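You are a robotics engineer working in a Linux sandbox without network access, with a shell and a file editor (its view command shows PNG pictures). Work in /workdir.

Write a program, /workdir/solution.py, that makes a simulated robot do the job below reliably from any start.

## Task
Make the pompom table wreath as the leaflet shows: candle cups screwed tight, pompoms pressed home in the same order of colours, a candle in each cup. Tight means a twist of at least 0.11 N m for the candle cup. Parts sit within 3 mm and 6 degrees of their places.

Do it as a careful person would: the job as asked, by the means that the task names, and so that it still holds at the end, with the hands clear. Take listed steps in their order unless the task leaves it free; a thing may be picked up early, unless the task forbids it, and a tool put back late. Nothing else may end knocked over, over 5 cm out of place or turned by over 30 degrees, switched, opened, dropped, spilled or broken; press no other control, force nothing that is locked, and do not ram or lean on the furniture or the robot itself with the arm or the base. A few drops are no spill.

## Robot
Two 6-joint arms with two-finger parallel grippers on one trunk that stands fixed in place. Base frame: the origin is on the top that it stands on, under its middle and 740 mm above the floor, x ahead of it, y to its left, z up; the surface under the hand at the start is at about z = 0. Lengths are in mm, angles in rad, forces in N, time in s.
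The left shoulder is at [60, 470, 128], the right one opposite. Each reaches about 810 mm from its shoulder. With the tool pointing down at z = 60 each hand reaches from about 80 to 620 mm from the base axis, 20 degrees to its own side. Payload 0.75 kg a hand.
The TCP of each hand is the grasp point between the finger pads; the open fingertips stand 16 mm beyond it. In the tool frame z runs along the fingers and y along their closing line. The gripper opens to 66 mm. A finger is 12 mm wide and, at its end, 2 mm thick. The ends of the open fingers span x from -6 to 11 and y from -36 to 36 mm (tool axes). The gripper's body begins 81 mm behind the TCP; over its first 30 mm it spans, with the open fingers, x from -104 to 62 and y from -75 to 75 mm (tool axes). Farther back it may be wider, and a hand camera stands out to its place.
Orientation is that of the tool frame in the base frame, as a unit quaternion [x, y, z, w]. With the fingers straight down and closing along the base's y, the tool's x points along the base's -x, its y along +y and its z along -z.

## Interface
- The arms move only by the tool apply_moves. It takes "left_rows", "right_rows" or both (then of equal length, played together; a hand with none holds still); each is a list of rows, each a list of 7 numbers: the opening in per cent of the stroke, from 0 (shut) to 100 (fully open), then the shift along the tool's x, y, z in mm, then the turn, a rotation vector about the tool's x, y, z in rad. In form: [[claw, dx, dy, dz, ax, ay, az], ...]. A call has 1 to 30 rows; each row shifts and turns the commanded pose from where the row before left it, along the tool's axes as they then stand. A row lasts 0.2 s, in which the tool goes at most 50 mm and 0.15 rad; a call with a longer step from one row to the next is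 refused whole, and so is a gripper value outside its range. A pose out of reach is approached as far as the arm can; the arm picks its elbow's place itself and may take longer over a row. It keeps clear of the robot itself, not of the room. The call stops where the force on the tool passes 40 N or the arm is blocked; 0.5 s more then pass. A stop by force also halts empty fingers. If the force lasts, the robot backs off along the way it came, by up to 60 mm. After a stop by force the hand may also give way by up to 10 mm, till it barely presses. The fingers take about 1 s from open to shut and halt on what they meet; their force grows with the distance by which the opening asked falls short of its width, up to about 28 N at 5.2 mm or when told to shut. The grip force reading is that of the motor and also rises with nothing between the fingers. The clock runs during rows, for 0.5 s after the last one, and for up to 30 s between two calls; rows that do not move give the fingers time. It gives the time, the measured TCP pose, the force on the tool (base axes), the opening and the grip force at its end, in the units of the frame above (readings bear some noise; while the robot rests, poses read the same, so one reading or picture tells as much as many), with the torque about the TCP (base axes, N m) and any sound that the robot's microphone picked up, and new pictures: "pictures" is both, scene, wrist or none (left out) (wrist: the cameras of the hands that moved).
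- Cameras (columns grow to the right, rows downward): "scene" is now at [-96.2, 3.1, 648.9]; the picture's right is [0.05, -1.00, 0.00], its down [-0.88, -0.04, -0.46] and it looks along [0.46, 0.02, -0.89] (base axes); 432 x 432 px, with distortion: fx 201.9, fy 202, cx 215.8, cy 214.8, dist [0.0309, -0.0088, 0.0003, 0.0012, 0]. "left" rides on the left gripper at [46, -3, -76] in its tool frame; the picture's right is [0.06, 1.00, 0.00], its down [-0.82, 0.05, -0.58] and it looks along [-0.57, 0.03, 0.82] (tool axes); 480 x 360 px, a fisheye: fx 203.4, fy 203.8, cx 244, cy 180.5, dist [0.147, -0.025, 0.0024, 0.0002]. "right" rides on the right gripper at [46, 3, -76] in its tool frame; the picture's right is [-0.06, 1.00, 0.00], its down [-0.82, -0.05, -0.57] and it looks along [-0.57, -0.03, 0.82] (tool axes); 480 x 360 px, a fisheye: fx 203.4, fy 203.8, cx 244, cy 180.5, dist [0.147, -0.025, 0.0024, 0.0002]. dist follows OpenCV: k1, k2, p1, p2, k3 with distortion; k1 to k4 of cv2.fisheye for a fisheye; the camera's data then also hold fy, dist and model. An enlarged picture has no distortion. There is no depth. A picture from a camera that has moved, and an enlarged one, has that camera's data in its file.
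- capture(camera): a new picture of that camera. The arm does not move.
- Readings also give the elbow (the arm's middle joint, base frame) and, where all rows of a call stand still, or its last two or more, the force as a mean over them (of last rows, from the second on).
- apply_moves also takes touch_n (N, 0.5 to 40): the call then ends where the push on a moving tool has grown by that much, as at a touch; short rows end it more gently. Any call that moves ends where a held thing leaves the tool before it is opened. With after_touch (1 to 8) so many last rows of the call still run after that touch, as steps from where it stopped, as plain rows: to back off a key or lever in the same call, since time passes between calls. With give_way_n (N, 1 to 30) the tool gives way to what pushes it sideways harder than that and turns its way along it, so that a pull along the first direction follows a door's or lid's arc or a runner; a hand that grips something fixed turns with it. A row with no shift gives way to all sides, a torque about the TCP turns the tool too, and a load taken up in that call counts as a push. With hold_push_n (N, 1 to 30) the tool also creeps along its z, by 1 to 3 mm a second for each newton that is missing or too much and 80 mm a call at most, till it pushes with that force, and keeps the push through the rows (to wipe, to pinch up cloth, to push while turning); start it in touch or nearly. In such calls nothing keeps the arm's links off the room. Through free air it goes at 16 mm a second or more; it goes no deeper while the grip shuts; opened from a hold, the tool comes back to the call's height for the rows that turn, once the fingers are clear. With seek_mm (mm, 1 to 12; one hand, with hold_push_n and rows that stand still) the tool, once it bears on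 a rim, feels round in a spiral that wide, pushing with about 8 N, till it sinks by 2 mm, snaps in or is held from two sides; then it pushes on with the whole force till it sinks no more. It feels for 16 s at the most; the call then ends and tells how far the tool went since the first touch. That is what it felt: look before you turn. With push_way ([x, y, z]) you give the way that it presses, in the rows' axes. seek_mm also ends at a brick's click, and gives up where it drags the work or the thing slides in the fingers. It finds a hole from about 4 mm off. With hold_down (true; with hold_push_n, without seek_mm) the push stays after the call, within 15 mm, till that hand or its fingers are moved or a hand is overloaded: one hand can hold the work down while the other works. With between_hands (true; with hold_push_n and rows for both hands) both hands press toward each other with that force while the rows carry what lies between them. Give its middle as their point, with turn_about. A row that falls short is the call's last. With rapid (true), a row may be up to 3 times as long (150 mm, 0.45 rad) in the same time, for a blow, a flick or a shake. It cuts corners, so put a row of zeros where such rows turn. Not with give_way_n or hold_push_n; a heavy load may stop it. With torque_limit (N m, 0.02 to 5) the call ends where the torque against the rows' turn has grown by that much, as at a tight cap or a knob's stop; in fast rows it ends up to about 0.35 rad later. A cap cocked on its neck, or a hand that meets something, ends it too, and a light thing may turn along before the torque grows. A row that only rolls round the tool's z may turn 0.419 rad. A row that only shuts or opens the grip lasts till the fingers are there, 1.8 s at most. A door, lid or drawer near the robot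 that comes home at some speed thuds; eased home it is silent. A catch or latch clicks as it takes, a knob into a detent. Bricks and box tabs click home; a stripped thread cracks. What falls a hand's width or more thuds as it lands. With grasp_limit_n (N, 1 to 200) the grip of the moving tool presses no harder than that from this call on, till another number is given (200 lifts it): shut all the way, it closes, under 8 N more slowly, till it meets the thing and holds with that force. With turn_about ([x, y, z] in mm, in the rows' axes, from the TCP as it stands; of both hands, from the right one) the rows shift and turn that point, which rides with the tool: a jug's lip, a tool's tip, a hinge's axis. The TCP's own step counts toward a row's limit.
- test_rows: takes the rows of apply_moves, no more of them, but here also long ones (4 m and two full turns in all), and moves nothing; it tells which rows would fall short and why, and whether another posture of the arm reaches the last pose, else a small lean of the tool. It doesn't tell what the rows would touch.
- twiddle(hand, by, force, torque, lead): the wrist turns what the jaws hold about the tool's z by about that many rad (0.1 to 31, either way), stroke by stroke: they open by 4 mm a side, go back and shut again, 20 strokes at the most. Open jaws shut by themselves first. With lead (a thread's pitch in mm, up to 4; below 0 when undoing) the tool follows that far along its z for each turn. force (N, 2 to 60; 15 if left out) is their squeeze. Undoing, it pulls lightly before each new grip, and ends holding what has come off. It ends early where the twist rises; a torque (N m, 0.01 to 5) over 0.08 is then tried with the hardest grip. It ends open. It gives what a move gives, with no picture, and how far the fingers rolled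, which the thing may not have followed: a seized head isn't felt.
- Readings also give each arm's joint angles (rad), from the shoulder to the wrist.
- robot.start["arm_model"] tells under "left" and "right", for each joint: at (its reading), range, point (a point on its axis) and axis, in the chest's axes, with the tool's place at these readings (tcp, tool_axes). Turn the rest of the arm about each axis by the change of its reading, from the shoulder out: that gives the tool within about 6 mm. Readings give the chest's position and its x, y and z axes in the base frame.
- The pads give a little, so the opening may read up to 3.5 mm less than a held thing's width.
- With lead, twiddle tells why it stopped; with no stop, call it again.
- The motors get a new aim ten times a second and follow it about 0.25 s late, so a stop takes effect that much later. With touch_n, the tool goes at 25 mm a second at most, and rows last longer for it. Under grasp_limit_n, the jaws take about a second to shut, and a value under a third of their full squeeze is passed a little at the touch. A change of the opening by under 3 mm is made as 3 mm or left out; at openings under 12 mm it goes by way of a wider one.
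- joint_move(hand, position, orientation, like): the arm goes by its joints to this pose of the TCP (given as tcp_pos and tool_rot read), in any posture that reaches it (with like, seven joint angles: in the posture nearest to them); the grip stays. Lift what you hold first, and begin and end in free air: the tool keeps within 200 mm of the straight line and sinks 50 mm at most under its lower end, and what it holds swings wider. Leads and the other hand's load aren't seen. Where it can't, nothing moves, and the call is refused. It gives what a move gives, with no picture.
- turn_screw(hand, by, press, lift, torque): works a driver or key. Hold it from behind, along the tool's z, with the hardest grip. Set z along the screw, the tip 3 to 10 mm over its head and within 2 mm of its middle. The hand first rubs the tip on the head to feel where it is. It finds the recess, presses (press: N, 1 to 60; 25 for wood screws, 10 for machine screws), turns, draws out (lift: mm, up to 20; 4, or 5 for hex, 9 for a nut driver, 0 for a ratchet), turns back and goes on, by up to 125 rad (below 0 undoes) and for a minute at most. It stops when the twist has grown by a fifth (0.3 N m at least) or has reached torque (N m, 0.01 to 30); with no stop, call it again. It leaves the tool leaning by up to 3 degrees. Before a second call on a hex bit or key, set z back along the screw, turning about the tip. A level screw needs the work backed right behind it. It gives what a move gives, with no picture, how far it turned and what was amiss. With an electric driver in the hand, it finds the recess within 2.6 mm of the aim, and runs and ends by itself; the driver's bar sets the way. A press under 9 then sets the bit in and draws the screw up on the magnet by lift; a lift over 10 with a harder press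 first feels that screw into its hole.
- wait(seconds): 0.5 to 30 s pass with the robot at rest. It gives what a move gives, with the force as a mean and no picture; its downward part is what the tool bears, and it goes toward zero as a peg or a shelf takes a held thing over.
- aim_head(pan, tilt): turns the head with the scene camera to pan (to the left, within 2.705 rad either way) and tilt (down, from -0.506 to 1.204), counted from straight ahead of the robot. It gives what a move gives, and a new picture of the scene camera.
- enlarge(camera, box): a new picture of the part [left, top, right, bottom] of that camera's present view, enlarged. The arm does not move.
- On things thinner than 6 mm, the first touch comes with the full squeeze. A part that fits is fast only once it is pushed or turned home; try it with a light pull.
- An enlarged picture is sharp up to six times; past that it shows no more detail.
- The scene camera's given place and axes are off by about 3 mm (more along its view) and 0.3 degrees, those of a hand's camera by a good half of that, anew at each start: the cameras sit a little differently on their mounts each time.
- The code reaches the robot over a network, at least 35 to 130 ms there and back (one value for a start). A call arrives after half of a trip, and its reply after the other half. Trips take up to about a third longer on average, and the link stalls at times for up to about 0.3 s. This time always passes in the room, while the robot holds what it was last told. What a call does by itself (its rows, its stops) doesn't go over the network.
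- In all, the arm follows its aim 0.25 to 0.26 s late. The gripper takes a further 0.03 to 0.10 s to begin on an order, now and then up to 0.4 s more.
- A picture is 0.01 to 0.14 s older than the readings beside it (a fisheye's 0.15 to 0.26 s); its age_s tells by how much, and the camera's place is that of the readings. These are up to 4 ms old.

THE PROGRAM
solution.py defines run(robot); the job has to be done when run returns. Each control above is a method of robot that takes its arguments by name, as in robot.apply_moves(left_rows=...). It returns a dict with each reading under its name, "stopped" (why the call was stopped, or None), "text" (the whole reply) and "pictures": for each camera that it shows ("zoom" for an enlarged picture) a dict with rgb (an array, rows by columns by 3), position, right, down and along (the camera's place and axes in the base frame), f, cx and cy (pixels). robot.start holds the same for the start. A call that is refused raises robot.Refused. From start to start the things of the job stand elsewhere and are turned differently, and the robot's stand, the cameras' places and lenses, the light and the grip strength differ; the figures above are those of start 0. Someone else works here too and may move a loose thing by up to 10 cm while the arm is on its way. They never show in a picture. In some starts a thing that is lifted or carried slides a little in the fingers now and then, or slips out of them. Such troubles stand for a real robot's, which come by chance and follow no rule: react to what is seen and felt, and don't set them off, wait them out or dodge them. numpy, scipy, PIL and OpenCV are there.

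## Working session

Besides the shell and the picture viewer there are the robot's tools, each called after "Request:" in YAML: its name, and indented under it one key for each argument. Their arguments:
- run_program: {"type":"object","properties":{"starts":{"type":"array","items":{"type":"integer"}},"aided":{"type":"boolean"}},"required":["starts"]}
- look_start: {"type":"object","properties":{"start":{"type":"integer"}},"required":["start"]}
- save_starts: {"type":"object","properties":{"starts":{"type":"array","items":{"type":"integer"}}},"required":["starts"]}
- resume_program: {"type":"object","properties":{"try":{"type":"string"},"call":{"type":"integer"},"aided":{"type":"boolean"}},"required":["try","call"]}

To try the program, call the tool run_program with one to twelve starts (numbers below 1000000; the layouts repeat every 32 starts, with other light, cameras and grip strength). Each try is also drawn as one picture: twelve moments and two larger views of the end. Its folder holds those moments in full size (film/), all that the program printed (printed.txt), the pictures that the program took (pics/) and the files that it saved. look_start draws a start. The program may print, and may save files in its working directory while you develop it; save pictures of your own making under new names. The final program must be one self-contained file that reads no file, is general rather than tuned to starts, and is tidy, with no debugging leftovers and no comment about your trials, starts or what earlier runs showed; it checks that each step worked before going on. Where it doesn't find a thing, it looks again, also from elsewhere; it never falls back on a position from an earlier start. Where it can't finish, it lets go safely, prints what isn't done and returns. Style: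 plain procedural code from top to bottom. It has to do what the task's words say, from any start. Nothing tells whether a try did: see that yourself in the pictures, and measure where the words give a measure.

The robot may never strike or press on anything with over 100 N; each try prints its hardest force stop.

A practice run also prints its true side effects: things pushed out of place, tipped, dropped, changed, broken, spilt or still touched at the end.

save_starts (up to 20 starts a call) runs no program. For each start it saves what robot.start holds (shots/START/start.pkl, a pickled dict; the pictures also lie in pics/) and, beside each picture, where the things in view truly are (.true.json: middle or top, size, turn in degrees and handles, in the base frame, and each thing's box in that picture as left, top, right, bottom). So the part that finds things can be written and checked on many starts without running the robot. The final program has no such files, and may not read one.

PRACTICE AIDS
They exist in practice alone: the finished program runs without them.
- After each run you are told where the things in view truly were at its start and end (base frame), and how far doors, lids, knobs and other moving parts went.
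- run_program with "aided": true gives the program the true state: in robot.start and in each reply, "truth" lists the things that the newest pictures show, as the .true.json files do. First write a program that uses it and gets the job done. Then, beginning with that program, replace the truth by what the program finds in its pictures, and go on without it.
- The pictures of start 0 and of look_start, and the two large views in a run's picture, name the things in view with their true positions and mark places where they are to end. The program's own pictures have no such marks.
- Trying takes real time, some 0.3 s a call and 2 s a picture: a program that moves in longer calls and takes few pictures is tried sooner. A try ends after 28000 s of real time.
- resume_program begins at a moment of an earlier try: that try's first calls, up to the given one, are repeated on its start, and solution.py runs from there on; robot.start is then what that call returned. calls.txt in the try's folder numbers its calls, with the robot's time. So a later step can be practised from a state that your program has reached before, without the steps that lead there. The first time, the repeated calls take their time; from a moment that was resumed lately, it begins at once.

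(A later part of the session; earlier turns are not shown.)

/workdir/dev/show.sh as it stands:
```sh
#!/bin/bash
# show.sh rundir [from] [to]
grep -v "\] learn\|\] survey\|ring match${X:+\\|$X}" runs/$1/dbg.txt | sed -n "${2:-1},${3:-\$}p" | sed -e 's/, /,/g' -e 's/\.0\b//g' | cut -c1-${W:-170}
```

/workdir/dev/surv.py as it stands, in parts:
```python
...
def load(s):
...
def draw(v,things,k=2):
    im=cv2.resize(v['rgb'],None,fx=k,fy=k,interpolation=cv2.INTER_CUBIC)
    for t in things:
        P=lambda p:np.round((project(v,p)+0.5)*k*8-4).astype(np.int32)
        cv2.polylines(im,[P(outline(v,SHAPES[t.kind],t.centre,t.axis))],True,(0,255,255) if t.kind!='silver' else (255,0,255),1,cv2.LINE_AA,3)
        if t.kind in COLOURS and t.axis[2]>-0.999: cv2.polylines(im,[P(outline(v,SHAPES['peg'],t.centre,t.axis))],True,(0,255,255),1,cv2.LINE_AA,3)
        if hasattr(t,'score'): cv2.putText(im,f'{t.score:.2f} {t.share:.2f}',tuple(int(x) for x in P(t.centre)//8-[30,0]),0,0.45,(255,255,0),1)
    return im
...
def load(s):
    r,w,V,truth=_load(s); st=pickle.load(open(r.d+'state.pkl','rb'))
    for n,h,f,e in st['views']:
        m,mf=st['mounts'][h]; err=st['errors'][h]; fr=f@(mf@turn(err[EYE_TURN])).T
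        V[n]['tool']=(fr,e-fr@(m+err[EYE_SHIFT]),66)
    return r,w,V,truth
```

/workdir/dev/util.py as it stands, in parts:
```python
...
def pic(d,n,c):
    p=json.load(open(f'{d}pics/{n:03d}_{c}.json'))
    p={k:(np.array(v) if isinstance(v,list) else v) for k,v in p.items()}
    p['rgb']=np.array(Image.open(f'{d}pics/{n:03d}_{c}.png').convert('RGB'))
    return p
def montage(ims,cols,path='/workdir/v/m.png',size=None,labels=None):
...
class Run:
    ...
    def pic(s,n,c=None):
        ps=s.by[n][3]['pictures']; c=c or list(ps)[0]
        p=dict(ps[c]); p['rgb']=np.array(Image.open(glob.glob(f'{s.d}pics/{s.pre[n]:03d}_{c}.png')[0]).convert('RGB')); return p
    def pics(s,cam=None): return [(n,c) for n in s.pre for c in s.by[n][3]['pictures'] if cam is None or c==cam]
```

```bash
cd /workdir && X="screw" dev/show.sh 015_start1 4 130; grep screw runs/015_start1/dbg.txt | head -26 | cut -c1-60
```

```text
[54] 208
[54] PICK left cup(105.1,410.4,24 c2.5) 0 True 0 0
[58] refine 0.982 cup(105.2,409.9,24.1 c2.5) TRUE(104,409,25 T0/208)
[61] grip 30.7 True 0 [0.39,0.22,1.72]
[65] load cup 0.996 [0.43,0,8.22] [0.56,0.66,5.61]
[65]   axis 0.996 0 0 -1.035 -0
[65] DELIVER left cup 2 0.128
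[68] mouth [0,0,10] cup(82.6,82.2,74.9 c0) TRUE(82,82,74 T0/171) [-1,-0.08]
[72] feel [0.07,1.24,-5.84] [-2.5,3.4,1.1]
[73] in [0.05,1.19,-5.8]
[104] FASTENED cup 2 True 130.9
[104] PICK left cup(121.3,205.5,24 c2.5) 0.652 True 0 0
[108] refine 0.985 cup(121.7,204.2,24 c2.6) TRUE(120,205,25 T0/0)
[111] grip 30.9 True 0 [-0.6,0.56,1.48]
[115] load cup 1 [-0.77,0,7.97] [-0.11,0.4,6.13]
[115]   axis 1 0 0 -1.217 -0
[115] DELIVER left cup 6 0.287
[118] mouth [0,0,10] cup(-80.7,82.7,72.5 c0) TRUE(-81,84,72 T1/-38) [0.43,0.9]
[121] feel [0.14,0.49,-6.29] [2.6,-2.4,4.5]
[122] in [0.08,0.58,-6.42]
[152] FASTENED cup 6 True 197.8
[153] PICK right cup(158.3,-274.5,24 c2.5) 0 True 0 0
[157] refine 0.978 cup(156.8,-275,23.9 c2.5) TRUE(157,-274,25 T0/171)
[161] grip 30.7 True 0 [-0.5,0.34,1.37]
[165] load cup 0.999 [-0.62,-0,7.87] [-0.65,0.54,8.03]
[165]   axis 0.999 0 0 -1.152 0
[165] DELIVER right cup 10 0.277
[168] mouth [0,0,10] cup(-84.6,-82.2,75.7 c0) TRUE(-86,-82,75 T1/209) [-0.98,-0.21]
[170] feel [0.53,0.16,-4.79] [2.3,3.1,1.8]
[171] in [0.46,0.14,-6.87]
[198] FASTENED cup 10 True 274.1
[198] PICK right cup(116.3,-183.4,24 c2.5) 1.158 True 0 0
[202] refine 0.976 cup(115.6,-183.8,24 c2.5) TRUE(115,-183,25 T0/263)
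[206] grip 31.2 True 0 [-1.16,0.06,-0.43]
[210] load cup 0.991 [-0.72,0,6.07] [0.2,0.48,6.09]
[210]   axis 0.991 0 0 -0.977 -0
[210] DELIVER right cup 14 0.182
[213] mouth [0,0,10] cup(80.1,-85.6,73.5 c0) TRUE(79,-86,73 T0/-51) [-0.98,0.18]
[217] feel [0.52,-0.52,-7.11] [-0.9,-0.5,2.2]
[218] in [0.66,-0.28,-7.23]
[256] FASTENED cup 14 True 354.5
[257] PICK left can(-90,365,62.5 c3) 0.087 True 24 0
[260] stand 0.897 [-2.13,3.42,-0.02]
[265] grip 20.6 True 16 [2,-0.49,-3.81]
[269] load candle 0.971 [4.1,-0,5.21] [3.82,0.28,5.13]
[269]   axis 0.971 16 0 15.454 0
[269] DELIVER left candle 2 0.218
[272] rim 0.732 [0.28,0.35,0]
[272] mouth [0,0,31] can(84.4,80.9,156.7 c0) TRUE(84,81,165 T1/35) [-0.89,0.36]
[275] feel [0.25,0.6,-9.67] [0.3,0.1,0.8]
[276] in [1.25,-0.4,-19.21]
[278] FASTENED candle 2 True 392.6
[278] PICK left can(10,365,62.5 c3) 1.154 True 16 0
[281] stand 0.684 [-0.31,-0.03,-0]
[285] grip 20.6 True 16 [1.6,-0.37,-1.56]
[289] load candle 0.997 [4.84,0,7.31] [3.84,0.41,6.54]
[289]   axis 0.997 16 0 14.826 0
[289] DELIVER left candle 6 0.41
[292] rim 0.769 [0.1,0.04,-0]
[292] mouth [0,0,31] can(-83.4,81.1,158.1 c0) TRUE(-83,82,167 T1/-39) [-0.83,0.49]
[296] feel [0.59,0.53,-7.85] [1.8,-0.4,1]
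[297] in [1.01,-0.29,-20.29]
[299] FASTENED candle 6 True 423.8
[300] PICK right can(-90,-365,62.5 c3) 0.105 True 16 0
[303] stand 0.83 [-3.68,0.23,-0.01]
[307] grip 20.8 True 16 [2.46,2.38,-3.48]
[311] load candle 0.771 [4.97,-0,5.23] [4.43,-0.77,4.47]
[311]   axis 0.771 16 0 14.309 -0
[311] DELIVER right candle 10 0.427
[314] rim 0.712 [0.32,0.04,-0]
[314] mouth [0,0,31] can(-89.5,-82.1,157 c0) TRUE(-90,-81,166 T3/37) [-0.85,-0.47]
[318] feel [-1.3,-1.11,-8.83] [1.4,2.6,2.1]
[319] in [0.45,-0.28,-19.78]
[321] FASTENED candle 10 True 457.7
[321] PICK right can(10,-365,62.5 c3) 0.799 True 16 0
[324] stand 0.91 [-3.11,0.71,-0.01]
[328] grip 20.5 True 16 [0.63,0.29,-3.4]
[332] load candle 0.842 [3.36,-0,5.84] [2.58,0.17,6.15]
[332]   axis 0.842 16 0 16.011 -0
[332] DELIVER right candle 14 0.179
[335] rim 0.724 [0.35,0.01,-0]
[335] mouth [0,0,31] can(78.8,-89.2,157.3 c0) TRUE(77,-89,166 T1/14) [-0.96,-0.02]
[339] feel [0.25,0.17,-2.34] [0.8,0.6,5.8]
[340] feel [-1.77,-0.35,-11.94] [0.2,-1,0.6]
[341] in [0.33,0.25,-20.14]
[343] FASTENED candle 14 True 492
[348] real time 1165.102
[74] screw 3.773 0.09 None [-1.54, 0.11, 1.32]
[80] screw 9.542 0.07 None [-1.12, 0.36, 0.1]
[86] screw 15.301 0.06 None [-0.56, 0.58, -0.48]
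[91] screw 17.838 0.06 None [0.37, -1.59, -1.16]
[92] screw 18.063 0.02 None [0.83, -1.39, -1.29]
[93] screw 18.281 0.05 None [0.28, -0.37, -1.41]
[94] screw 18.497 0.13 None [1.3, -0.8, -1.64]
[95] screw 18.606 0.15 None [1.2, -0.33, -1.48]
[96] screw 18.703 0.2 None [1.68, -0.57, -1.62]
[97] screw 18.765 0.25 None [1.71, -0.53, -1.52]
[98] screw 18.827 0.23 None [1.07, -0.0, -1.33]
[99] screw 18.875 0.22 None [1.59, -0.37, -1.36]
[100] screw 18.94 0.31 None [1.45, -0.36, -1.39]
[123] screw 1.92 0.11 None [0.15, 0.14, 1.62]
[129] screw 2.015 0.06 None [-0.14, 0.2, -3.36]
[130] screw 7.684 0.06 None [-0.24, 1.11, -3.95]
[136] screw 13.443 0.06 None [0.34, -0.52, -1.91]
[140] screw 17.834 0.03 None [-0.24, 0.05, -1.69]
[141] screw 18.056 0.06 None [-0.24, -0.08, -1.79]
[142] screw 18.275 0.04 None [-0.09, -0.39, -1.79]
[143] screw 18.497 0.16 None [-0.26, -0.4, -2.01]
[144] screw 18.592 0.18 None [-0.23, -0.55, -1.99]
[145] screw 18.656 0.2 None [-0.22, -0.57, -2.0]
[146] screw 18.722 0.25 None [-0.33, -0.35, -1.98]
[147] screw 18.767 0.24 None [-0.3, -0.34, -1.97]
[148] screw 18.829 0.27 None [-0.31, -0.51, -1.92]
```

```bash
cd /workdir && cat > dev/kept.py <<'E'
exec(open('/workdir/dev/surv.py').read())
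def keep(*a): pass
def kept(run, upto=10**9):
    r=Run(run); out=[]; f=open(r.d+'keep.pkl','rb')
    while True:
        try: e=pickle.load(f)
        except EOFError: break
        if e[0]>upto: break
        out.append(e)
    r.kept=out
    def view(n):
        v=[e[2][0] for e in out if e[0]==n and e[1] in('look','zoom','scene')][0]
        return dict(v,rgb=r.pic(n)['rgb'])
    r.view=view
    return r
def worldat(r,n):
    d=[e[2][0] for e in r.kept if e[1]=='things' and e[0]<=n][-1]
    return SimpleNamespace(**dict(d,placed={k:None for k in d['placed']}))
E
cat > dev/pics.py <<'E'
# pics.py run n n n ...
exec(open('/workdir/dev/kept.py').read())
import sys
r=kept(sys.argv[1]); ims=[]; ns=[int(a) for a in sys.argv[2:]]
for n in ns:
    v=r.view(n); th=[e[2][0] for e in r.kept if e[0]==n and e[1]=='load']
    ims.append(draw(v,th,1))
montage(ims,min(4,len(ims)),labels=ns)
E
python3 dev/pics.py 015_start2 55 56 63
```

```text
(no output)
```

View /workdir/v/m.png

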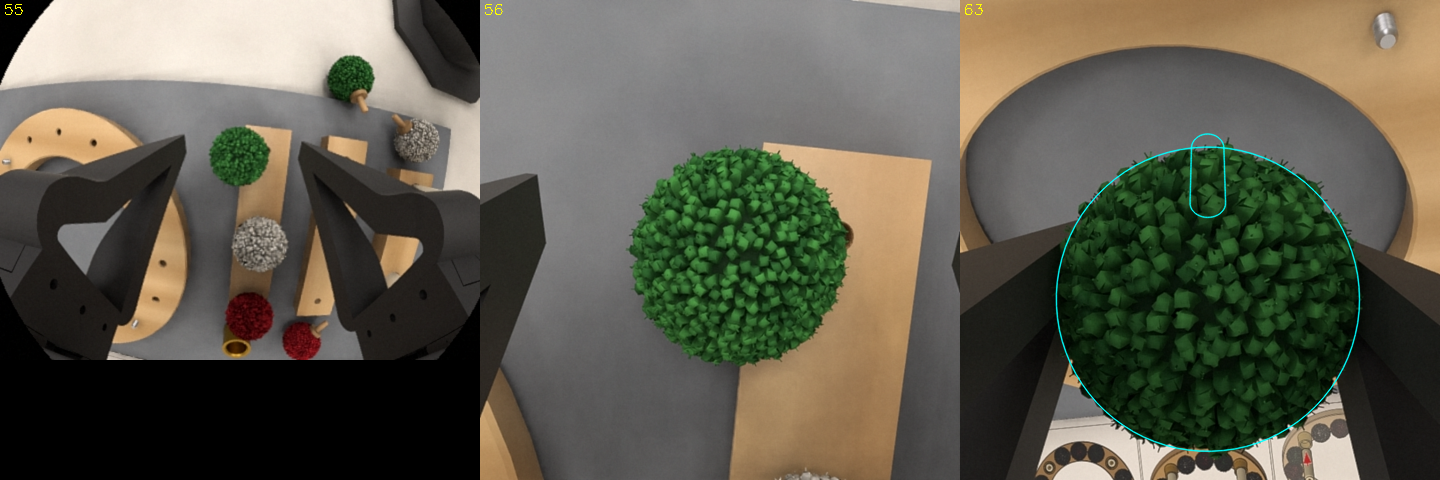

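```bash
cd /workdir; wc -l src/*.py dev/*.py; cat src/a_geom.py src/b_move.py
```

```text
   182 src/a_geom.py
   190 src/b_move.py
   219 src/c_calib.py
   371 src/d_see.py
   248 src/e_plan.py
   250 src/f_find.py
   368 src/g_act.py
    45 dev/ba.py
    56 dev/cam0.py
    19 dev/common.py
    16 dev/e10.py
    26 dev/e2.py
    28 dev/e3.py
    16 dev/e4.py
    41 dev/e5.py
   117 dev/e6.py
   101 dev/e7.py
    91 dev/e8.py
    25 dev/e9.py
    22 dev/h6.py
    30 dev/h8.py
    18 dev/kept.py
    31 dev/kin0.py
     9 dev/layouts.py
    62 dev/logwrap.py
     2 dev/mode_all.py
     2 dev/mode_split.py
     8 dev/pics.py
    34 dev/stiff.py
    43 dev/surv.py
    37 dev/util.py
  2707 total
from types import SimpleNamespace

import cv2
import numpy as np
from scipy.linalg import block_diag
from scipy.spatial.transform import Rotation

UP = np.array([0.0, 0.0, 1.0])
SIDE = {"left": 1.0, "right": -1.0}

# The arm: link lengths and joint ranges (waist, shoulder, elbow, forearm, pitch, roll).
UPPER_ARM = np.array([60.0, 0.0, 300.0])
FOREARM = 300.0
HAND = 200.0
Q_LOW = np.array([-3.05, -1.81, 0.035, -3.05, -1.83, -3.05])
Q_HIGH = np.array([3.05, 1.22, 3.10, 3.05, 2.19, 3.05])
STRAIGHT_ELBOW = np.arctan2(UPPER_ARM[0], UPPER_ARM[2])
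LIFT = np.array([0.0, 1.0, 0.0, 0.0, 0.0, 0.0])
STROKE = 66.0


def unit(v):
    v = np.asarray(v, float)
    return v / np.maximum(np.linalg.norm(v, axis=-1, keepdims=True), 1e-12)


def norm(v):
    return np.linalg.norm(v, axis=-1)


def turn(vector):
    return Rotation.from_rotvec(vector).as_matrix()


def turn_between(a, b):
    """Rotation vector that takes the frame a to the frame b."""
    return Rotation.from_matrix(b @ np.swapaxes(a, -1, -2)).as_rotvec()


def angle_between(a, b):
    return np.arccos(np.clip((unit(a) * unit(b)).sum(-1), -1, 1))


def about_y(a):
    c, s, o = np.cos(a), np.sin(a), np.zeros_like(a)
    return np.stack([c, o, s, o, o + 1, o, -s, o, c], -1).reshape(np.shape(a) + (3, 3))


def about_z(a):
    c, s, o = np.cos(a), np.sin(a), np.zeros_like(a)
    return np.stack([c, -s, o, s, c, o, o, o, o + 1], -1).reshape(np.shape(a) + (3, 3))


def shoulder_of(hand):
    return np.array([60.0, 470.0 * SIDE[hand], 128.0])


def chain(hand, q):
    """Tool frame, TCP, elbow, wrist and joint axes for joint angles of shape (..., 6)."""
    q, s = np.asarray(q, float), SIDE[hand]
    waist = about_z(-s * q[..., 0])
    upper = waist @ about_y(q[..., 1])
    fore = upper @ about_y(q[..., 2])
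    twisted = fore @ about_z(-s * q[..., 3])
    frame = twisted @ about_y(q[..., 4]) @ about_z(-s * q[..., 5])
    elbow = shoulder_of(hand) + upper @ UPPER_ARM
    wrist = elbow + FOREARM * fore[..., 2]
    axes = [-s * waist[..., 2], waist[..., 1], waist[..., 1], -s * fore[..., 2], twisted[..., 1], -s * frame[..., 2]]
    return frame, wrist + HAND * frame[..., 2], elbow, wrist, np.stack(axes, -2)


def jacobian(hand, q, point=None):
    _, tcp, elbow, wrist, axes = chain(hand, q)
    pivots = np.array([shoulder_of(hand)] * 2 + [elbow] + [wrist] * 3)
    return np.r_[np.cross(axes, (tcp if point is None else point) - pivots).T, axes.T]


def solve_joints(hand, frame, tcp):
    """Joint angles with the elbow up and the wrist bent forward; NaN where out of reach."""
    s, upper = SIDE[hand], norm(UPPER_ARM)
    w = tcp - HAND * frame[..., 2] - shoulder_of(hand)
    out, heading = np.hypot(w[..., 0], w[..., 1]), np.arctan2(w[..., 1], w[..., 0])
    cosine = (out ** 2 + w[..., 2] ** 2 - upper ** 2 - FOREARM ** 2) / (2 * upper * FOREARM)
    knee = np.arccos(np.where(np.abs(cosine) <= 1, cosine, np.nan))
    lean = np.arctan2(out, w[..., 2]) - np.arctan2(FOREARM * np.sin(knee), upper + FOREARM * np.cos(knee))
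    m = np.swapaxes(about_z(heading) @ about_y(lean + knee), -1, -2) @ frame
    return np.stack([-s * heading, lean - STRAIGHT_ELBOW, knee + STRAIGHT_ELBOW,
                     -s * np.arctan2(m[..., 1, 2], m[..., 0, 2]), np.arccos(np.clip(m[..., 2, 2], -1, 1)),
                     -s * np.arctan2(m[..., 2, 1], -m[..., 2, 0])], -1)


def weight_torque(hand, q):
    """Torque (N m) that the arm's own weight puts on each joint."""
    frame, _, elbow, wrist, axes = chain(hand, q)
    base = shoulder_of(hand)
    masses = [(0.8, (base + elbow) / 2), (0.7, (elbow + wrist) / 2), (0.9, wrist + 85 * frame[..., 2])]
    torques = []
    for joint, (pivot, first) in enumerate([(base, 0), (base, 0), (elbow, 1), (wrist, 2), (wrist, 2), (wrist, 2)]):
        lever = sum(mass * (centre - pivot) for mass, centre in masses[first:])
        torques.append(0.00981 * (np.cross(lever, -UP) * axes[..., joint, :]).sum(-1))
    return np.stack(torques, -1)


def tool_frame(heading, tilt=0.0, lean=0.0):
    """Fingers down with the camera looking toward heading, then swung forward by tilt and sideways by lean."""
    heading, tilt, lean = np.broadcast_arrays(*[np.asarray(a, float) for a in (heading, tilt, lean)])
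    sideways = about_z(np.array(-np.pi / 2)) @ about_y(lean) @ about_z(np.array(np.pi / 2))
    return about_z(heading) @ sideways @ about_y(np.pi - tilt)


# A view is a picture as the robot gives it, with the camera's true frame and place added.

def given_frame(picture):
    u, _, vt = np.linalg.svd(np.array([picture["right"], picture["down"], picture["along"]], float).T)
    return u @ vt


def project(view, points):
    c = (np.asarray(points, float) - view["eye"]) @ view["frame"]
    model, k = view.get("model"), view.get("dist")
    if model == "fisheye":
        radius = np.hypot(c[..., 0], c[..., 1]) + 1e-12
        angle = np.arctan2(radius, c[..., 2])
        a2 = np.minimum(angle * angle, 3.0)
        scale = angle * (1 + a2 * (k[0] + a2 * (k[1] + a2 * (k[2] + a2 * k[3])))) / radius
        x, y = c[..., 0] * scale, c[..., 1] * scale
    else:
        depth = np.maximum(c[..., 2], 1e-3)
        x, y = c[..., 0] / depth, c[..., 1] / depth
        if model == "radial":
            r2 = np.minimum(x * x + y * y, 3.0)
            scale = 1 + r2 * (k[0] + r2 * (k[1] + r2 * k[4]))
            x, y = (x * scale + 2 * k[2] * x * y + k[3] * (r2 + 2 * x * x),
                    y * scale + k[2] * (r2 + 2 * y * y) + 2 * k[3] * x * y)
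    return np.stack([view["f"] * x + view["cx"], view.get("fy", view["f"]) * y + view["cy"]], -1)


def rays(view, pixels):
    pixels = np.asarray(pixels, float)
    model, k = view.get("model"), view.get("dist")
    x = (pixels[..., 0] - view["cx"]) / view["f"]
    y = (pixels[..., 1] - view["cy"]) / view.get("fy", view["f"])
    if model == "fisheye":
        radius = np.hypot(x, y) + 1e-12
        angle = radius
        for _ in range(10):
            a2 = angle * angle
            angle = radius / (1 + a2 * (k[0] + a2 * (k[1] + a2 * (k[2] + a2 * k[3]))))
        local = np.stack([x / radius * np.sin(angle), y / radius * np.sin(angle), np.cos(angle)], -1)
    else:
        x0, y0 = x, y
        for _ in range(8 if model == "radial" else 0):
            r2 = x * x + y * y
            scale = 1 + r2 * (k[0] + r2 * (k[1] + r2 * k[4]))
            x, y = ((x0 - 2 * k[2] * x * y - k[3] * (r2 + 2 * x * x)) / scale,
                    (y0 - k[2] * (r2 + 2 * y * y) - 2 * k[3] * x * y) / scale)
        local = unit(np.stack([x, y, np.ones_like(x)], -1))
    return local @ view["frame"].T


def at_height(view, pixels, z):
    ray = rays(view, pixels)
    return view["eye"] + ray * ((z - view["eye"][2]) / np.minimum(ray[..., 2], -1e-6))[..., None]


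def sample(image, pixels):
    """Image values at pixel places of any shape; zero outside the image."""
    pixels = np.asarray(pixels, np.float32)
    flat = np.clip(pixels.reshape(-1, 2), -9, 9999)
    padded = np.zeros((-(-len(flat) // 256) * 256, 2), np.float32)
    padded[:len(flat)] = flat
    grid = padded.reshape(-1, 256, 2)
    values = cv2.remap(image, grid[..., 0], grid[..., 1], cv2.INTER_LINEAR)
    return values.reshape((-1,) + image.shape[2:])[:len(flat)].reshape(pixels.shape[:-1] + image.shape[2:])


def in_picture(view, pixels, border=2):
    rows, columns = view["rgb"].shape[:2]
    return ((pixels[..., 0] > border) & (pixels[..., 0] < columns - 1 - border)
            & (pixels[..., 1] > border) & (pixels[..., 1] < rows - 1 - border))


# ---------------------------------------------------------------------------------------------------------------------
# Moving an arm. Its error model is a vector: joint zeros, hand camera shift and turn, base shift, flex under the
# arm's weight, and the play that the joints have taken up in the present posture.

ZEROS, EYE_SHIFT, EYE_TURN, BASE_SHIFT, FLEX, PLAY = (slice(0, 6), slice(6, 9), slice(9, 12), slice(12, 15),
                                                       slice(15, 18), slice(18, 24))
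ERROR_SPREAD = np.array([0.025, 0.025, 0.025, 0.06, 0.04, 0.06] + [1.5] * 3 + [0.003] * 3 + [4.0, 4.0, 1.5]
                        + [0.001, 0.002, 0.008] + [0.0006, 0.0006, 0.0008, 0.0015, 0.0012, 0.0015])
SAG = np.array([0.0, 2.9, 2.3, 12.0, 12.0, 0.0]) / 1000
GIVE = np.array([7.5, 2.9, 2.3, 18.0, 12.0, 40.0]) / 1000
FRICTION = np.array([4.0, 12.5, 5.0, 2.5, 3.5, 4.5]) / 1000


class Trouble(Exception):
    """A step did not go as planned."""


def make_arm(robot, hand):
    arm = SimpleNamespace(robot=robot, hand=hand, error=np.zeros(24), spread=np.diag(ERROR_SPREAD ** 2), q=None,
                          aim=None, claw=100.0, load=None, parked=False, snapped=False, lens=robot.start["pictures"][hand])
    take_reading(arm, robot.start)
    frame, tcp = chain(hand, arm.q)[:2]
    arm.mount_frame = frame.T @ given_frame(arm.lens)
    arm.mount = frame.T @ (np.array(arm.lens["position"]) - tcp)
    return arm


def take_reading(arm, reply):
    """Joint angles from the joint and pose readings together, which is finer than either."""
    hand = arm.hand
    q = np.delete(np.array(reply[hand + "_joint angles"], float), 2)
    frame, tcp = chain(hand, q)[:2]
    miss = np.r_[reply[hand + "_tcp_pos"] - tcp,
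                 turn_between(frame, Rotation.from_quat(reply[hand + "_tool_rot"]).as_matrix())]
    weight = np.array([10.0] * 3 + [1600.0] * 3)
    rows = np.r_[jacobian(hand, q) * weight[:, None], 1600 * np.eye(6)]
    q = q + np.linalg.lstsq(rows, np.r_[miss * weight, np.zeros(6)], rcond=None)[0]
    if arm.q is not None:
        keep = np.ones(24)
        keep[PLAY] = np.exp(-norm(q - arm.q) / 0.3)
        arm.error = arm.error * keep
        arm.spread = arm.spread * np.outer(keep, keep) + np.diag((1 - keep ** 2) * ERROR_SPREAD ** 2)
    arm.q, arm.reply = q, reply
    arm.width = reply[hand + "_gripper_width"]
    arm.snapped |= any(line.startswith("heard") and "snap" in line for line in reply.get("text", "").splitlines())


def joint_error(arm, q, error):
    flex = np.r_[0.0, error[FLEX], error[FLEX][-1], 0.0]
    return error[ZEROS] + error[PLAY] + flex * weight_torque(arm.hand, q)


def tool_pose(arm, q=None, error=None):
    """Where the tool truly is at these joint readings."""
    q, error = arm.q if q is None else q, arm.error if error is None else error
    frame, tcp = chain(arm.hand, q + joint_error(arm, q, error))[:2]
    return frame, tcp + error[BASE_SHIFT]


def place_of(arm, point):
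    frame, tcp = tool_pose(arm)
    return tcp + frame @ point


def joints_for(arm, frame, tcp):
    """The joint readings at which the tool truly has this pose."""
    q = solve_joints(arm.hand, frame, tcp - arm.error[BASE_SHIFT])
    return q - joint_error(arm, q, arm.error)


def rest_aim(arm, q):
    return q - SAG * weight_torque(arm.hand, q)


def sync_aim(arm):
    """Give the arm a known aim at its present pose."""
    frame, tcp = chain(arm.hand, rest_aim(arm, arm.q))[:2]
    like = np.insert(arm.q, 2, 0.0)
    reply = arm.robot.joint_move(hand=arm.hand, position=tcp.tolist(),
                                 orientation=Rotation.from_matrix(frame).as_quat().tolist(), like=like.tolist())
    arm.aim = frame, tcp
    take_reading(arm, reply)


def send_rows(arm, rows, aim, **options):
    """Play rows that end at a commanded pose. Any stop but at an asked-for torque is trouble."""
    arm.claw, arm.parked = rows[-1][0], False
    size = -(-len(rows) // -(-len(rows) // 30))
    for first in range(0, len(rows), size):
        take_reading(arm, arm.robot.apply_moves(**{arm.hand + "_rows": rows[first:first + size]}, **options))
        stop = arm.reply["stopped"]
        if stop:
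            arm.aim = chain(arm.hand, arm.q)[:2]
            if "torque grew" in stop:
                return
            raise Trouble(stop)
    arm.aim = aim


def play_aims(arm, aims):
    """Send the arm through these joint aims, in as few rows as their steps allow."""
    if not np.isfinite(aims).all():
        raise Trouble("a pose is out of reach")
    rows, (frame, tcp) = [], arm.aim
    for next_frame, next_tcp in zip(*chain(arm.hand, np.asarray(aims))[:2]):
        shift, swing = next_tcp - tcp, turn_between(frame, next_frame)
        parts = int(max(norm(shift) / 49, norm(swing) / 0.148)) + 1
        for _ in range(parts):
            rows.append([arm.claw] + (frame.T @ shift / parts).tolist() + (frame.T @ swing / parts).tolist())
            frame = turn(swing / parts) @ frame
        frame, tcp = next_frame, next_tcp
    send_rows(arm, rows, (frame, tcp))


def friction_aims(arm, points):
    """Aims that bring the joints to these readings in turn, each joint led by its friction."""
    aims, lead, previous = [], np.zeros(6), arm.q
    for q in points:
        lead, previous = np.clip(lead + (q - previous) / 0.002, -1, 1), q
        aims.append(rest_aim(arm, q) + FRICTION * lead)
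    return aims


def follow(arm, path, speed=1.0):
    """Follow a dense joint path, easing in and out."""
    path = np.vstack([arm.q, path])
    if not np.isfinite(path).all():
        raise Trouble("a pose is out of reach")
    frames, tcps = chain(arm.hand, path)[:2]
    effort = np.maximum.reduce([norm(np.diff(tcps, axis=0)) / 42, norm(turn_between(frames[:-1], frames[1:])) / 0.135,
                                np.abs(np.diff(path, axis=0)).max(1) / 0.2]) / speed + 1e-9
    done = np.r_[0, np.cumsum(effort)]
    steps = np.r_[0.5, np.ones(int(done[-1])), 0.5, 0.2] if done[-1] > 0.4 else np.array([0.7, 0.3])
    marks = np.cumsum(steps) / steps.sum() * done[-1]
    play_aims(arm, friction_aims(arm, np.stack([np.interp(marks, done, path[:, j]) for j in range(6)], -1)))


def go_straight(arm, frame, tcp, speed=1.0):
    now_frame, now_tcp = tool_pose(arm)
    swing = turn_between(now_frame, frame)
    count = int(max(norm(tcp - now_tcp) / 8, norm(swing) / 0.05)) + 1
    part = np.arange(1, count + 1)[:, None] / count
    follow(arm, joints_for(arm, turn(part * swing) @ now_frame, now_tcp + part * (tcp - now_tcp)), speed)


def push_along(arm, frame, point, spots, forces):
    """Take a point of the tool over these spots, the soft joints bent just so that it presses straight down."""
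    points = joints_for(arm, np.broadcast_to(frame, (len(spots), 3, 3)), np.array(spots) - frame @ point)
    downward = -jacobian(arm.hand, arm.q, chain(arm.hand, arm.q)[1] + frame @ point)[2] / 1000
    play_aims(arm, friction_aims(arm, points + np.outer(forces, GIVE * downward)))


def rise(arm, height, speed=0.6):
    """Go straight up, as far as the reach allows and on by the shoulder alone."""
    frame, tcp = tool_pose(arm)
    heights = np.linspace(0, height, int(height / 5) + 2)
    path = joints_for(arm, np.broadcast_to(frame, (len(heights), 3, 3)), tcp + heights[:, None] * UP)
    path = np.vstack([arm.q, path[1:][path[1:, 2] > STRAIGHT_ELBOW + 0.15]])
    left = height - heights[len(path) - 1]
    follow(arm, np.vstack([path, path[-1] - LIFT * left / norm((tcp - shoulder_of(arm.hand))[:2])]), speed)


def roll(arm, angle, lead=0.0, **options):
    """Turn the tool about its own axis, advancing by the lead for each turn."""
    count, (frame, tcp) = int(abs(angle) / 0.41) + 1, arm.aim
    advance = lead * angle / (2 * np.pi)
    send_rows(arm, [[arm.claw, 0, 0, advance / count, 0, 0, angle / count]] * count,
              (frame @ about_z(np.array(angle)), tcp + advance * frame[:, 2]), **options)


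def claw_for(width):
    return float(np.clip(100 * width / STROKE, 0, 100))


def set_claw(arm, width):
    """Open the fingers to a width in mm, or shut them with 0."""
    send_rows(arm, [[claw_for(width), 0, 0, 0, 0, 0, 0]], arm.aim)


def fine_tune(arm, frame, tcp, point=(0, 0, 0), within=0.8, tries=2):
    """Small corrections until a point of the tool is within a distance, sideways, of where this pose puts it."""
    for _ in range(tries):
        here = place_of(arm, point)
        miss = np.r_[tcp + frame @ point - here, turn_between(tool_pose(arm)[0], frame)]
        if norm(miss[:2]) < within and abs(miss[2]) < 2 and norm(miss[3:]) < 0.025:
            return
        weight = np.array([1, 1, 0.35, 25, 25, 25])
        rows = np.r_[jacobian(arm.hand, arm.q, here) * weight[:, None], np.diag([150.0, 200, 200, 40, 40, 10])]
        follow(arm, [arm.q + np.linalg.lstsq(rows, np.r_[miss * weight, np.zeros(6)], rcond=None)[0]])
```

```bash
cd /workdir; cat src/c_calib.py
```

```text
# ---------------------------------------------------------------------------------------------------------------------
# The kit's board, in its own axes: the origin under the ring's middle, x away from the robot.

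BOARD_TOP, RING_TOP, RACK_TOP, STAND_TOP = 9.0, 31.0, 28.0, 33.0
RING_RADIUS, RING_INNER, RING_OUTER = 118.0, 91.0, 145.0
PLACE_ANGLES = np.radians(22.5 * np.arange(16))
PLACES = np.c_[RING_RADIUS * np.cos(PLACE_ANGLES), RING_RADIUS * np.sin(PLACE_ANGLES), np.full(16, RING_TOP)]
STUDS = [2, 6, 10, 14]
HOLES = [place for place in range(16) if place not in STUDS]
RING_HOLES = PLACES[HOLES]
RACK_HOLES = np.array([[x, y, RACK_TOP] for y in (205, 280, -205, -280) for x in (-115, -40, 35)])
STAND_HOLES = np.array([[x, y, STAND_TOP] for y in (365, -365) for x in (-90, 10)])
# Blocks, each as its middle, its half sizes and its top: the mat, racks and stands, and what stands around the board.
BLOCKS = ([((7.5, 0), (182.5, 440), BOARD_TOP)] + [((-40, y), (95, 18), RACK_TOP) for y in (205, 280, -205, -280)]
          + [((-40, y), (75, 22), STAND_TOP) for y in (365, -365)])
CLUTTER = [((297, 351), (101, 139), 72), ((326, 320), (72, 90), 125), ((0, 900), (600, 210), 250), ((0, -900), (600, 210), 250)]
LEAFLET = np.array([[200, -214, 0], [200, 214, 0], [355, 214, 258], [355, -214, 258]], float)
# The leaflet's steps in their order, each with its places on the ring.
STEPS = {"cup": STUDS, "green": [3, 7, 11, 15], "red": [12, 4, 8, 0], "silver": [1, 5, 9, 13], "candle": STUDS}


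def on_board(world, points):
    return np.asarray(points, float) @ about_z(np.array(world.yaw)).T + world.origin


def on_ring(ring, points):
    return np.asarray(points, float) @ about_z(np.array(ring[2])).T + [ring[0], ring[1], 0]


def all_holes(world, ring):
    return np.r_[on_ring(ring, RING_HOLES), on_board(world, RACK_HOLES)]


def to_board(world, points):
    return (np.asarray(points, float) - world.origin) @ about_z(np.array(world.yaw))


def plan_grid(middle, half, step, z):
    """Points of a level patch, as an image whose columns run along x and rows along y."""
    xs = middle[0] + np.arange(-half[0], half[0] + step / 2, step)
    ys = middle[1] + np.arange(-half[1], half[1] + step / 2, step)
    return np.stack(np.broadcast_arrays(xs[None, :], ys[:, None], np.array(float(z))), -1)


def disc(radius):
    return cv2.getStructuringElement(cv2.MORPH_ELLIPSE, (2 * int(radius) + 1,) * 2)


def find_holes(view, middle, half):
    """Pixel places of the small dark round spots in the wood, looked for in a plan of the picture."""
    step = 0.75
    grid = plan_grid(middle, half, step, RING_TOP)
    plan = cv2.GaussianBlur(sample(view["rgb"], project(view, grid)).astype(np.float32), (0, 0), 1.0)
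    red = plan[..., 0]
    around = cv2.morphologyEx(red, cv2.MORPH_CLOSE, np.ones((19, 19), np.uint8))
    wood = (red > 1.3 * plan[..., 2]) & (plan[..., 1] > 0.62 * red) & (red > 60)
    _, labels, stats, _ = cv2.connectedComponentsWithStats((red < 0.78 * around).astype(np.uint8))
    found = []
    for label, (x, y, w, h, area) in enumerate(stats):
        if not (14 < area < 150 and max(w, h) < 17 and 6 <= x < red.shape[1] - w - 6 and 6 <= y < red.shape[0] - h - 6):
            continue
        box = slice(y - 6, y + h + 6), slice(x - 6, x + w + 6)
        core = cv2.dilate((labels[box] == label).astype(np.uint8), disc(2))
        rim = cv2.dilate(core, disc(3)) > core
        level = np.median(red[box][rim])
        weight = np.clip(1 - red[box] / level - 0.08, 0, 0.25) * core
        if wood[box][rim].mean() > 0.97 and red[box][rim].min() > 0.75 * level and weight.sum() > 3:
            found.append(np.tensordot(weight, grid[box], 2) / weight.sum())
    found = np.reshape(found, (-1, 3))
    found = found[unit(view["eye"] - found)[:, 2] > 0.38]
    return project(view, found)


def hand_view(arm, picture, error=None):
    error = arm.error if error is None else error
    frame, tcp = tool_pose(arm, error=error)
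    return dict(picture, frame=frame @ arm.mount_frame @ turn(error[EYE_TURN]),
                eye=tcp + frame @ (arm.mount + error[EYE_SHIFT]), tool=(frame, tcp, arm.width))


def rough_pairs(seen, model):
    """Pair seen hole places with the model's, allowing for a shift, turn and stretch of the whole plan."""
    seen, model = seen[:, 0] + 1j * seen[:, 1], model[:, 0] + 1j * model[:, 1]
    best = (0, None)
    near = np.argwhere(np.abs(seen[:, None] - model) < 50)
    for i, j in near:
        for k, m in near:
            if k <= i or abs(seen[k] - seen[i]) < 80:
                continue
            stretch = (model[m] - model[j]) / (seen[k] - seen[i])
            if abs(stretch - 1) < 0.2:
                gaps = np.abs((model[j] + stretch * (seen - seen[i]))[:, None] - model)
                score = np.clip(1 - (gaps.min(1) / 9) ** 2, 0, 1).sum() - 3 * abs(stretch - 1)
                if score > best[0]:
                    best = (score, gaps)
    if best[0] < 4.5:
        return np.zeros((0, 2), int)
    return np.c_[np.arange(len(seen)), best[1].argmin(1)][best[1].min(1) < 9]


def fit_errors(predict, error, spread, pixels, noise):
    """Iterated Kalman step: the error vector for which the predicted pixel places are the seen ones."""
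    estimate, weight = error, np.ones(len(pixels))
    steps = np.sqrt(np.diag(spread)) * 0.01 + 1e-7
    for _ in range(4):
        here = predict(estimate)
        slope = np.stack([(predict(estimate + d) - here).ravel() / d.sum() for d in np.diag(steps)], -1)
        gain = spread @ slope.T @ np.linalg.inv(slope @ spread @ slope.T + np.diag(np.repeat(noise ** 2 / weight, 2)))
        estimate = error + gain @ ((pixels - here).ravel() + slope @ (estimate - error))
        misses = norm(predict(estimate) - pixels)
        weight = 1 / (1 + (misses / (3 * noise)) ** 2) ** 2
    return estimate, (np.eye(len(error)) - gain @ slope) @ spread, misses


def learn_from(world, arm, picture):
    """Refine the arm's error model and the ring's place on the holes in a hand picture; gives the true view."""
    view = hand_view(arm, picture)
    model = all_holes(world, world.ring)
    model[[HOLES.index(place) for _, place in world.placed if place in HOLES]] = 1e4
    rough = np.trace(arm.spread[ZEROS, ZEROS]) > 0.1 * (ERROR_SPREAD[ZEROS] ** 2).sum()
    pixels = find_holes(view, world.origin, (200, 350))
    seen = at_height(view, pixels, RING_TOP - 1.5)
    if rough:
        pairs = rough_pairs(seen, model)
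    else:
        gaps = norm(seen[:, None, :2] - model[:, :2])
        pairs = np.c_[np.arange(len(seen)), gaps.argmin(1)][gaps.min(1) < 12]
    view["holes"] = {}
    if len(pairs):
        def predict(both):
            return project(hand_view(arm, picture, both[3:]), all_holes(world, both[:3])[pairs[:, 1]])

        both, spread, misses = fit_errors(predict, np.r_[world.ring, arm.error], block_diag(world.ring_spread, arm.spread),
                                          pixels[pairs[:, 0]], 0.3)
        if np.median(misses) < 0.8:
            world.ring, world.ring_spread, arm.error, arm.spread = both[:3], spread[:3, :3], both[3:], spread[3:, 3:]
            view = hand_view(arm, picture)
            view["holes"] = {int(j): pixels[i] for (i, j), miss in zip(pairs, misses) if miss < 2}
        dbg("learn", arm.hand, len(pixels), len(pairs), np.median(misses), misses.max(), "pre", norm(seen[pairs[:, 0], :2] - model[pairs[:, 1], :2]).mean(), 'ring', world.ring * [1, 1, 57.3])
    return view


def ring_touched(world):
    world.ring_spread = world.ring_spread + np.diag([2.0, 2.0, 0.015]) ** 2


def look(world, arm):
    take_reading(arm, arm.robot.wait(seconds=0.5))
    view = learn_from(world, arm, arm.robot.capture(camera=arm.hand)["pictures"][arm.hand])
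    keep("look", view)
    return view


def zoom(robot, camera, view, points):
    """An enlarged picture of the part of a camera's view that holds these points."""
    pixels, size = project(view, points), np.array(view["rgb"].shape[1::-1])
    half = np.clip(np.ptp(pixels, axis=0).max() / 2 + 6, 36, size.min() / 2)
    middle = np.clip((pixels.min(0) + pixels.max(0)) / 2, half, size - half)
    box = np.round(np.r_[middle - half, middle + half]).astype(int).tolist()
    return robot.enlarge(camera=camera, box=box)["pictures"]["zoom"]


def zoom_hand(arm, points):
    view = hand_view(arm, zoom(arm.robot, arm.hand, hand_view(arm, arm.lens), points))
    keep("zoom", view)
    return view


def scene_view(world, picture, error=None):
    error = world.scene_error if error is None else error
    return dict(picture, frame=turn(error[:3]) @ given_frame(picture), eye=np.array(picture["position"]) + error[3:])


def zoom_scene(world, points):
    view = scene_view(world, zoom(world.robot, "scene", world.scene, points))
    keep("scene", view)
    return view


def find_board(world):
    """Find the ring in the scene picture, take the board's axes from its holes and true up the scene camera."""
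    world.scene_error = np.zeros(6)
    picture = world.robot.capture(camera="scene")["pictures"]["scene"]
    world.scene = scene_view(world, picture)
    step = 4.0
    grid = plan_grid((400, 0), (400, 600), step, RING_TOP)
    plan = sample(picture["rgb"], project(world.scene, grid)).astype(np.float32) + 8
    radius = step * np.hypot(*np.mgrid[-42:43, -42:43])
    band = ((radius > RING_INNER) & (radius < RING_OUTER)).astype(np.float32)
    beside = ((radius > RING_INNER - 35) & (radius < RING_OUTER + 18)) * (1 - band)
    score = cv2.filter2D(np.log(plan[..., 0] / plan[..., 2]), -1, band / band.sum() - beside / beside.sum())
    world.origin, world.yaw = grid[np.unravel_index(score.argmax(), score.shape)] * [1, 1, 0], 0.0
    close = zoom_scene(world, on_board(world, PLACES * [1.15, 1.15, 1]))
    seen = at_height(close, find_holes(close, world.origin, (150, 150)), RING_TOP)[:, :2]
    seen = seen[np.abs(norm(seen - world.origin[:2]) - RING_RADIUS) < 12]
    if len(seen) < 7:
        return False
    world.origin[:2] = np.linalg.lstsq(np.c_[2 * seen, np.ones(len(seen))], (seen ** 2).sum(1), rcond=None)[0][:2]
    angles = np.arctan2(*(seen - world.origin[:2]).T[::-1])
    rough = np.angle(np.exp(4j * angles).sum()) / 4
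    world.yaw = rough + np.angle(np.exp(16j * (angles - rough)).sum()) / 16
    world.ring, world.ring_spread = np.r_[world.origin[:2], world.yaw], np.diag([0.2, 0.2, 0.001]) ** 2
    model = all_holes(world, world.ring)
    views = [close] + [zoom_scene(world, on_board(world, RACK_HOLES[part])) for part in (slice(6), slice(6, 12))]
    points, directions = [], []
    for view in views:
        pixels = find_holes(view, world.origin, (150, 320))
        gaps = norm(at_height(view, pixels, RING_TOP - 1.5)[:, None, :2] - model[:, :2])
        points += list(model[gaps.argmin(1)][gaps.min(1) < 9])
        directions += list(rays(view, pixels)[gaps.min(1) < 9])
    pixels = project(close, close["eye"] + np.array(directions))
    spread = np.diag(np.array([0.006] * 3 + [5.0] * 3) ** 2)
    world.scene_error, _, misses = fit_errors(lambda e: project(scene_view(world, close, e), points), np.zeros(6), spread,
                                              pixels, 0.4)
    world.scene = scene_view(world, picture)
    dbg("board", world.origin, world.yaw, len(points), np.median(misses), misses.max(), world.scene_error * [57, 57, 57, 1, 1, 1])
    return np.median(misses) < 1.2
```

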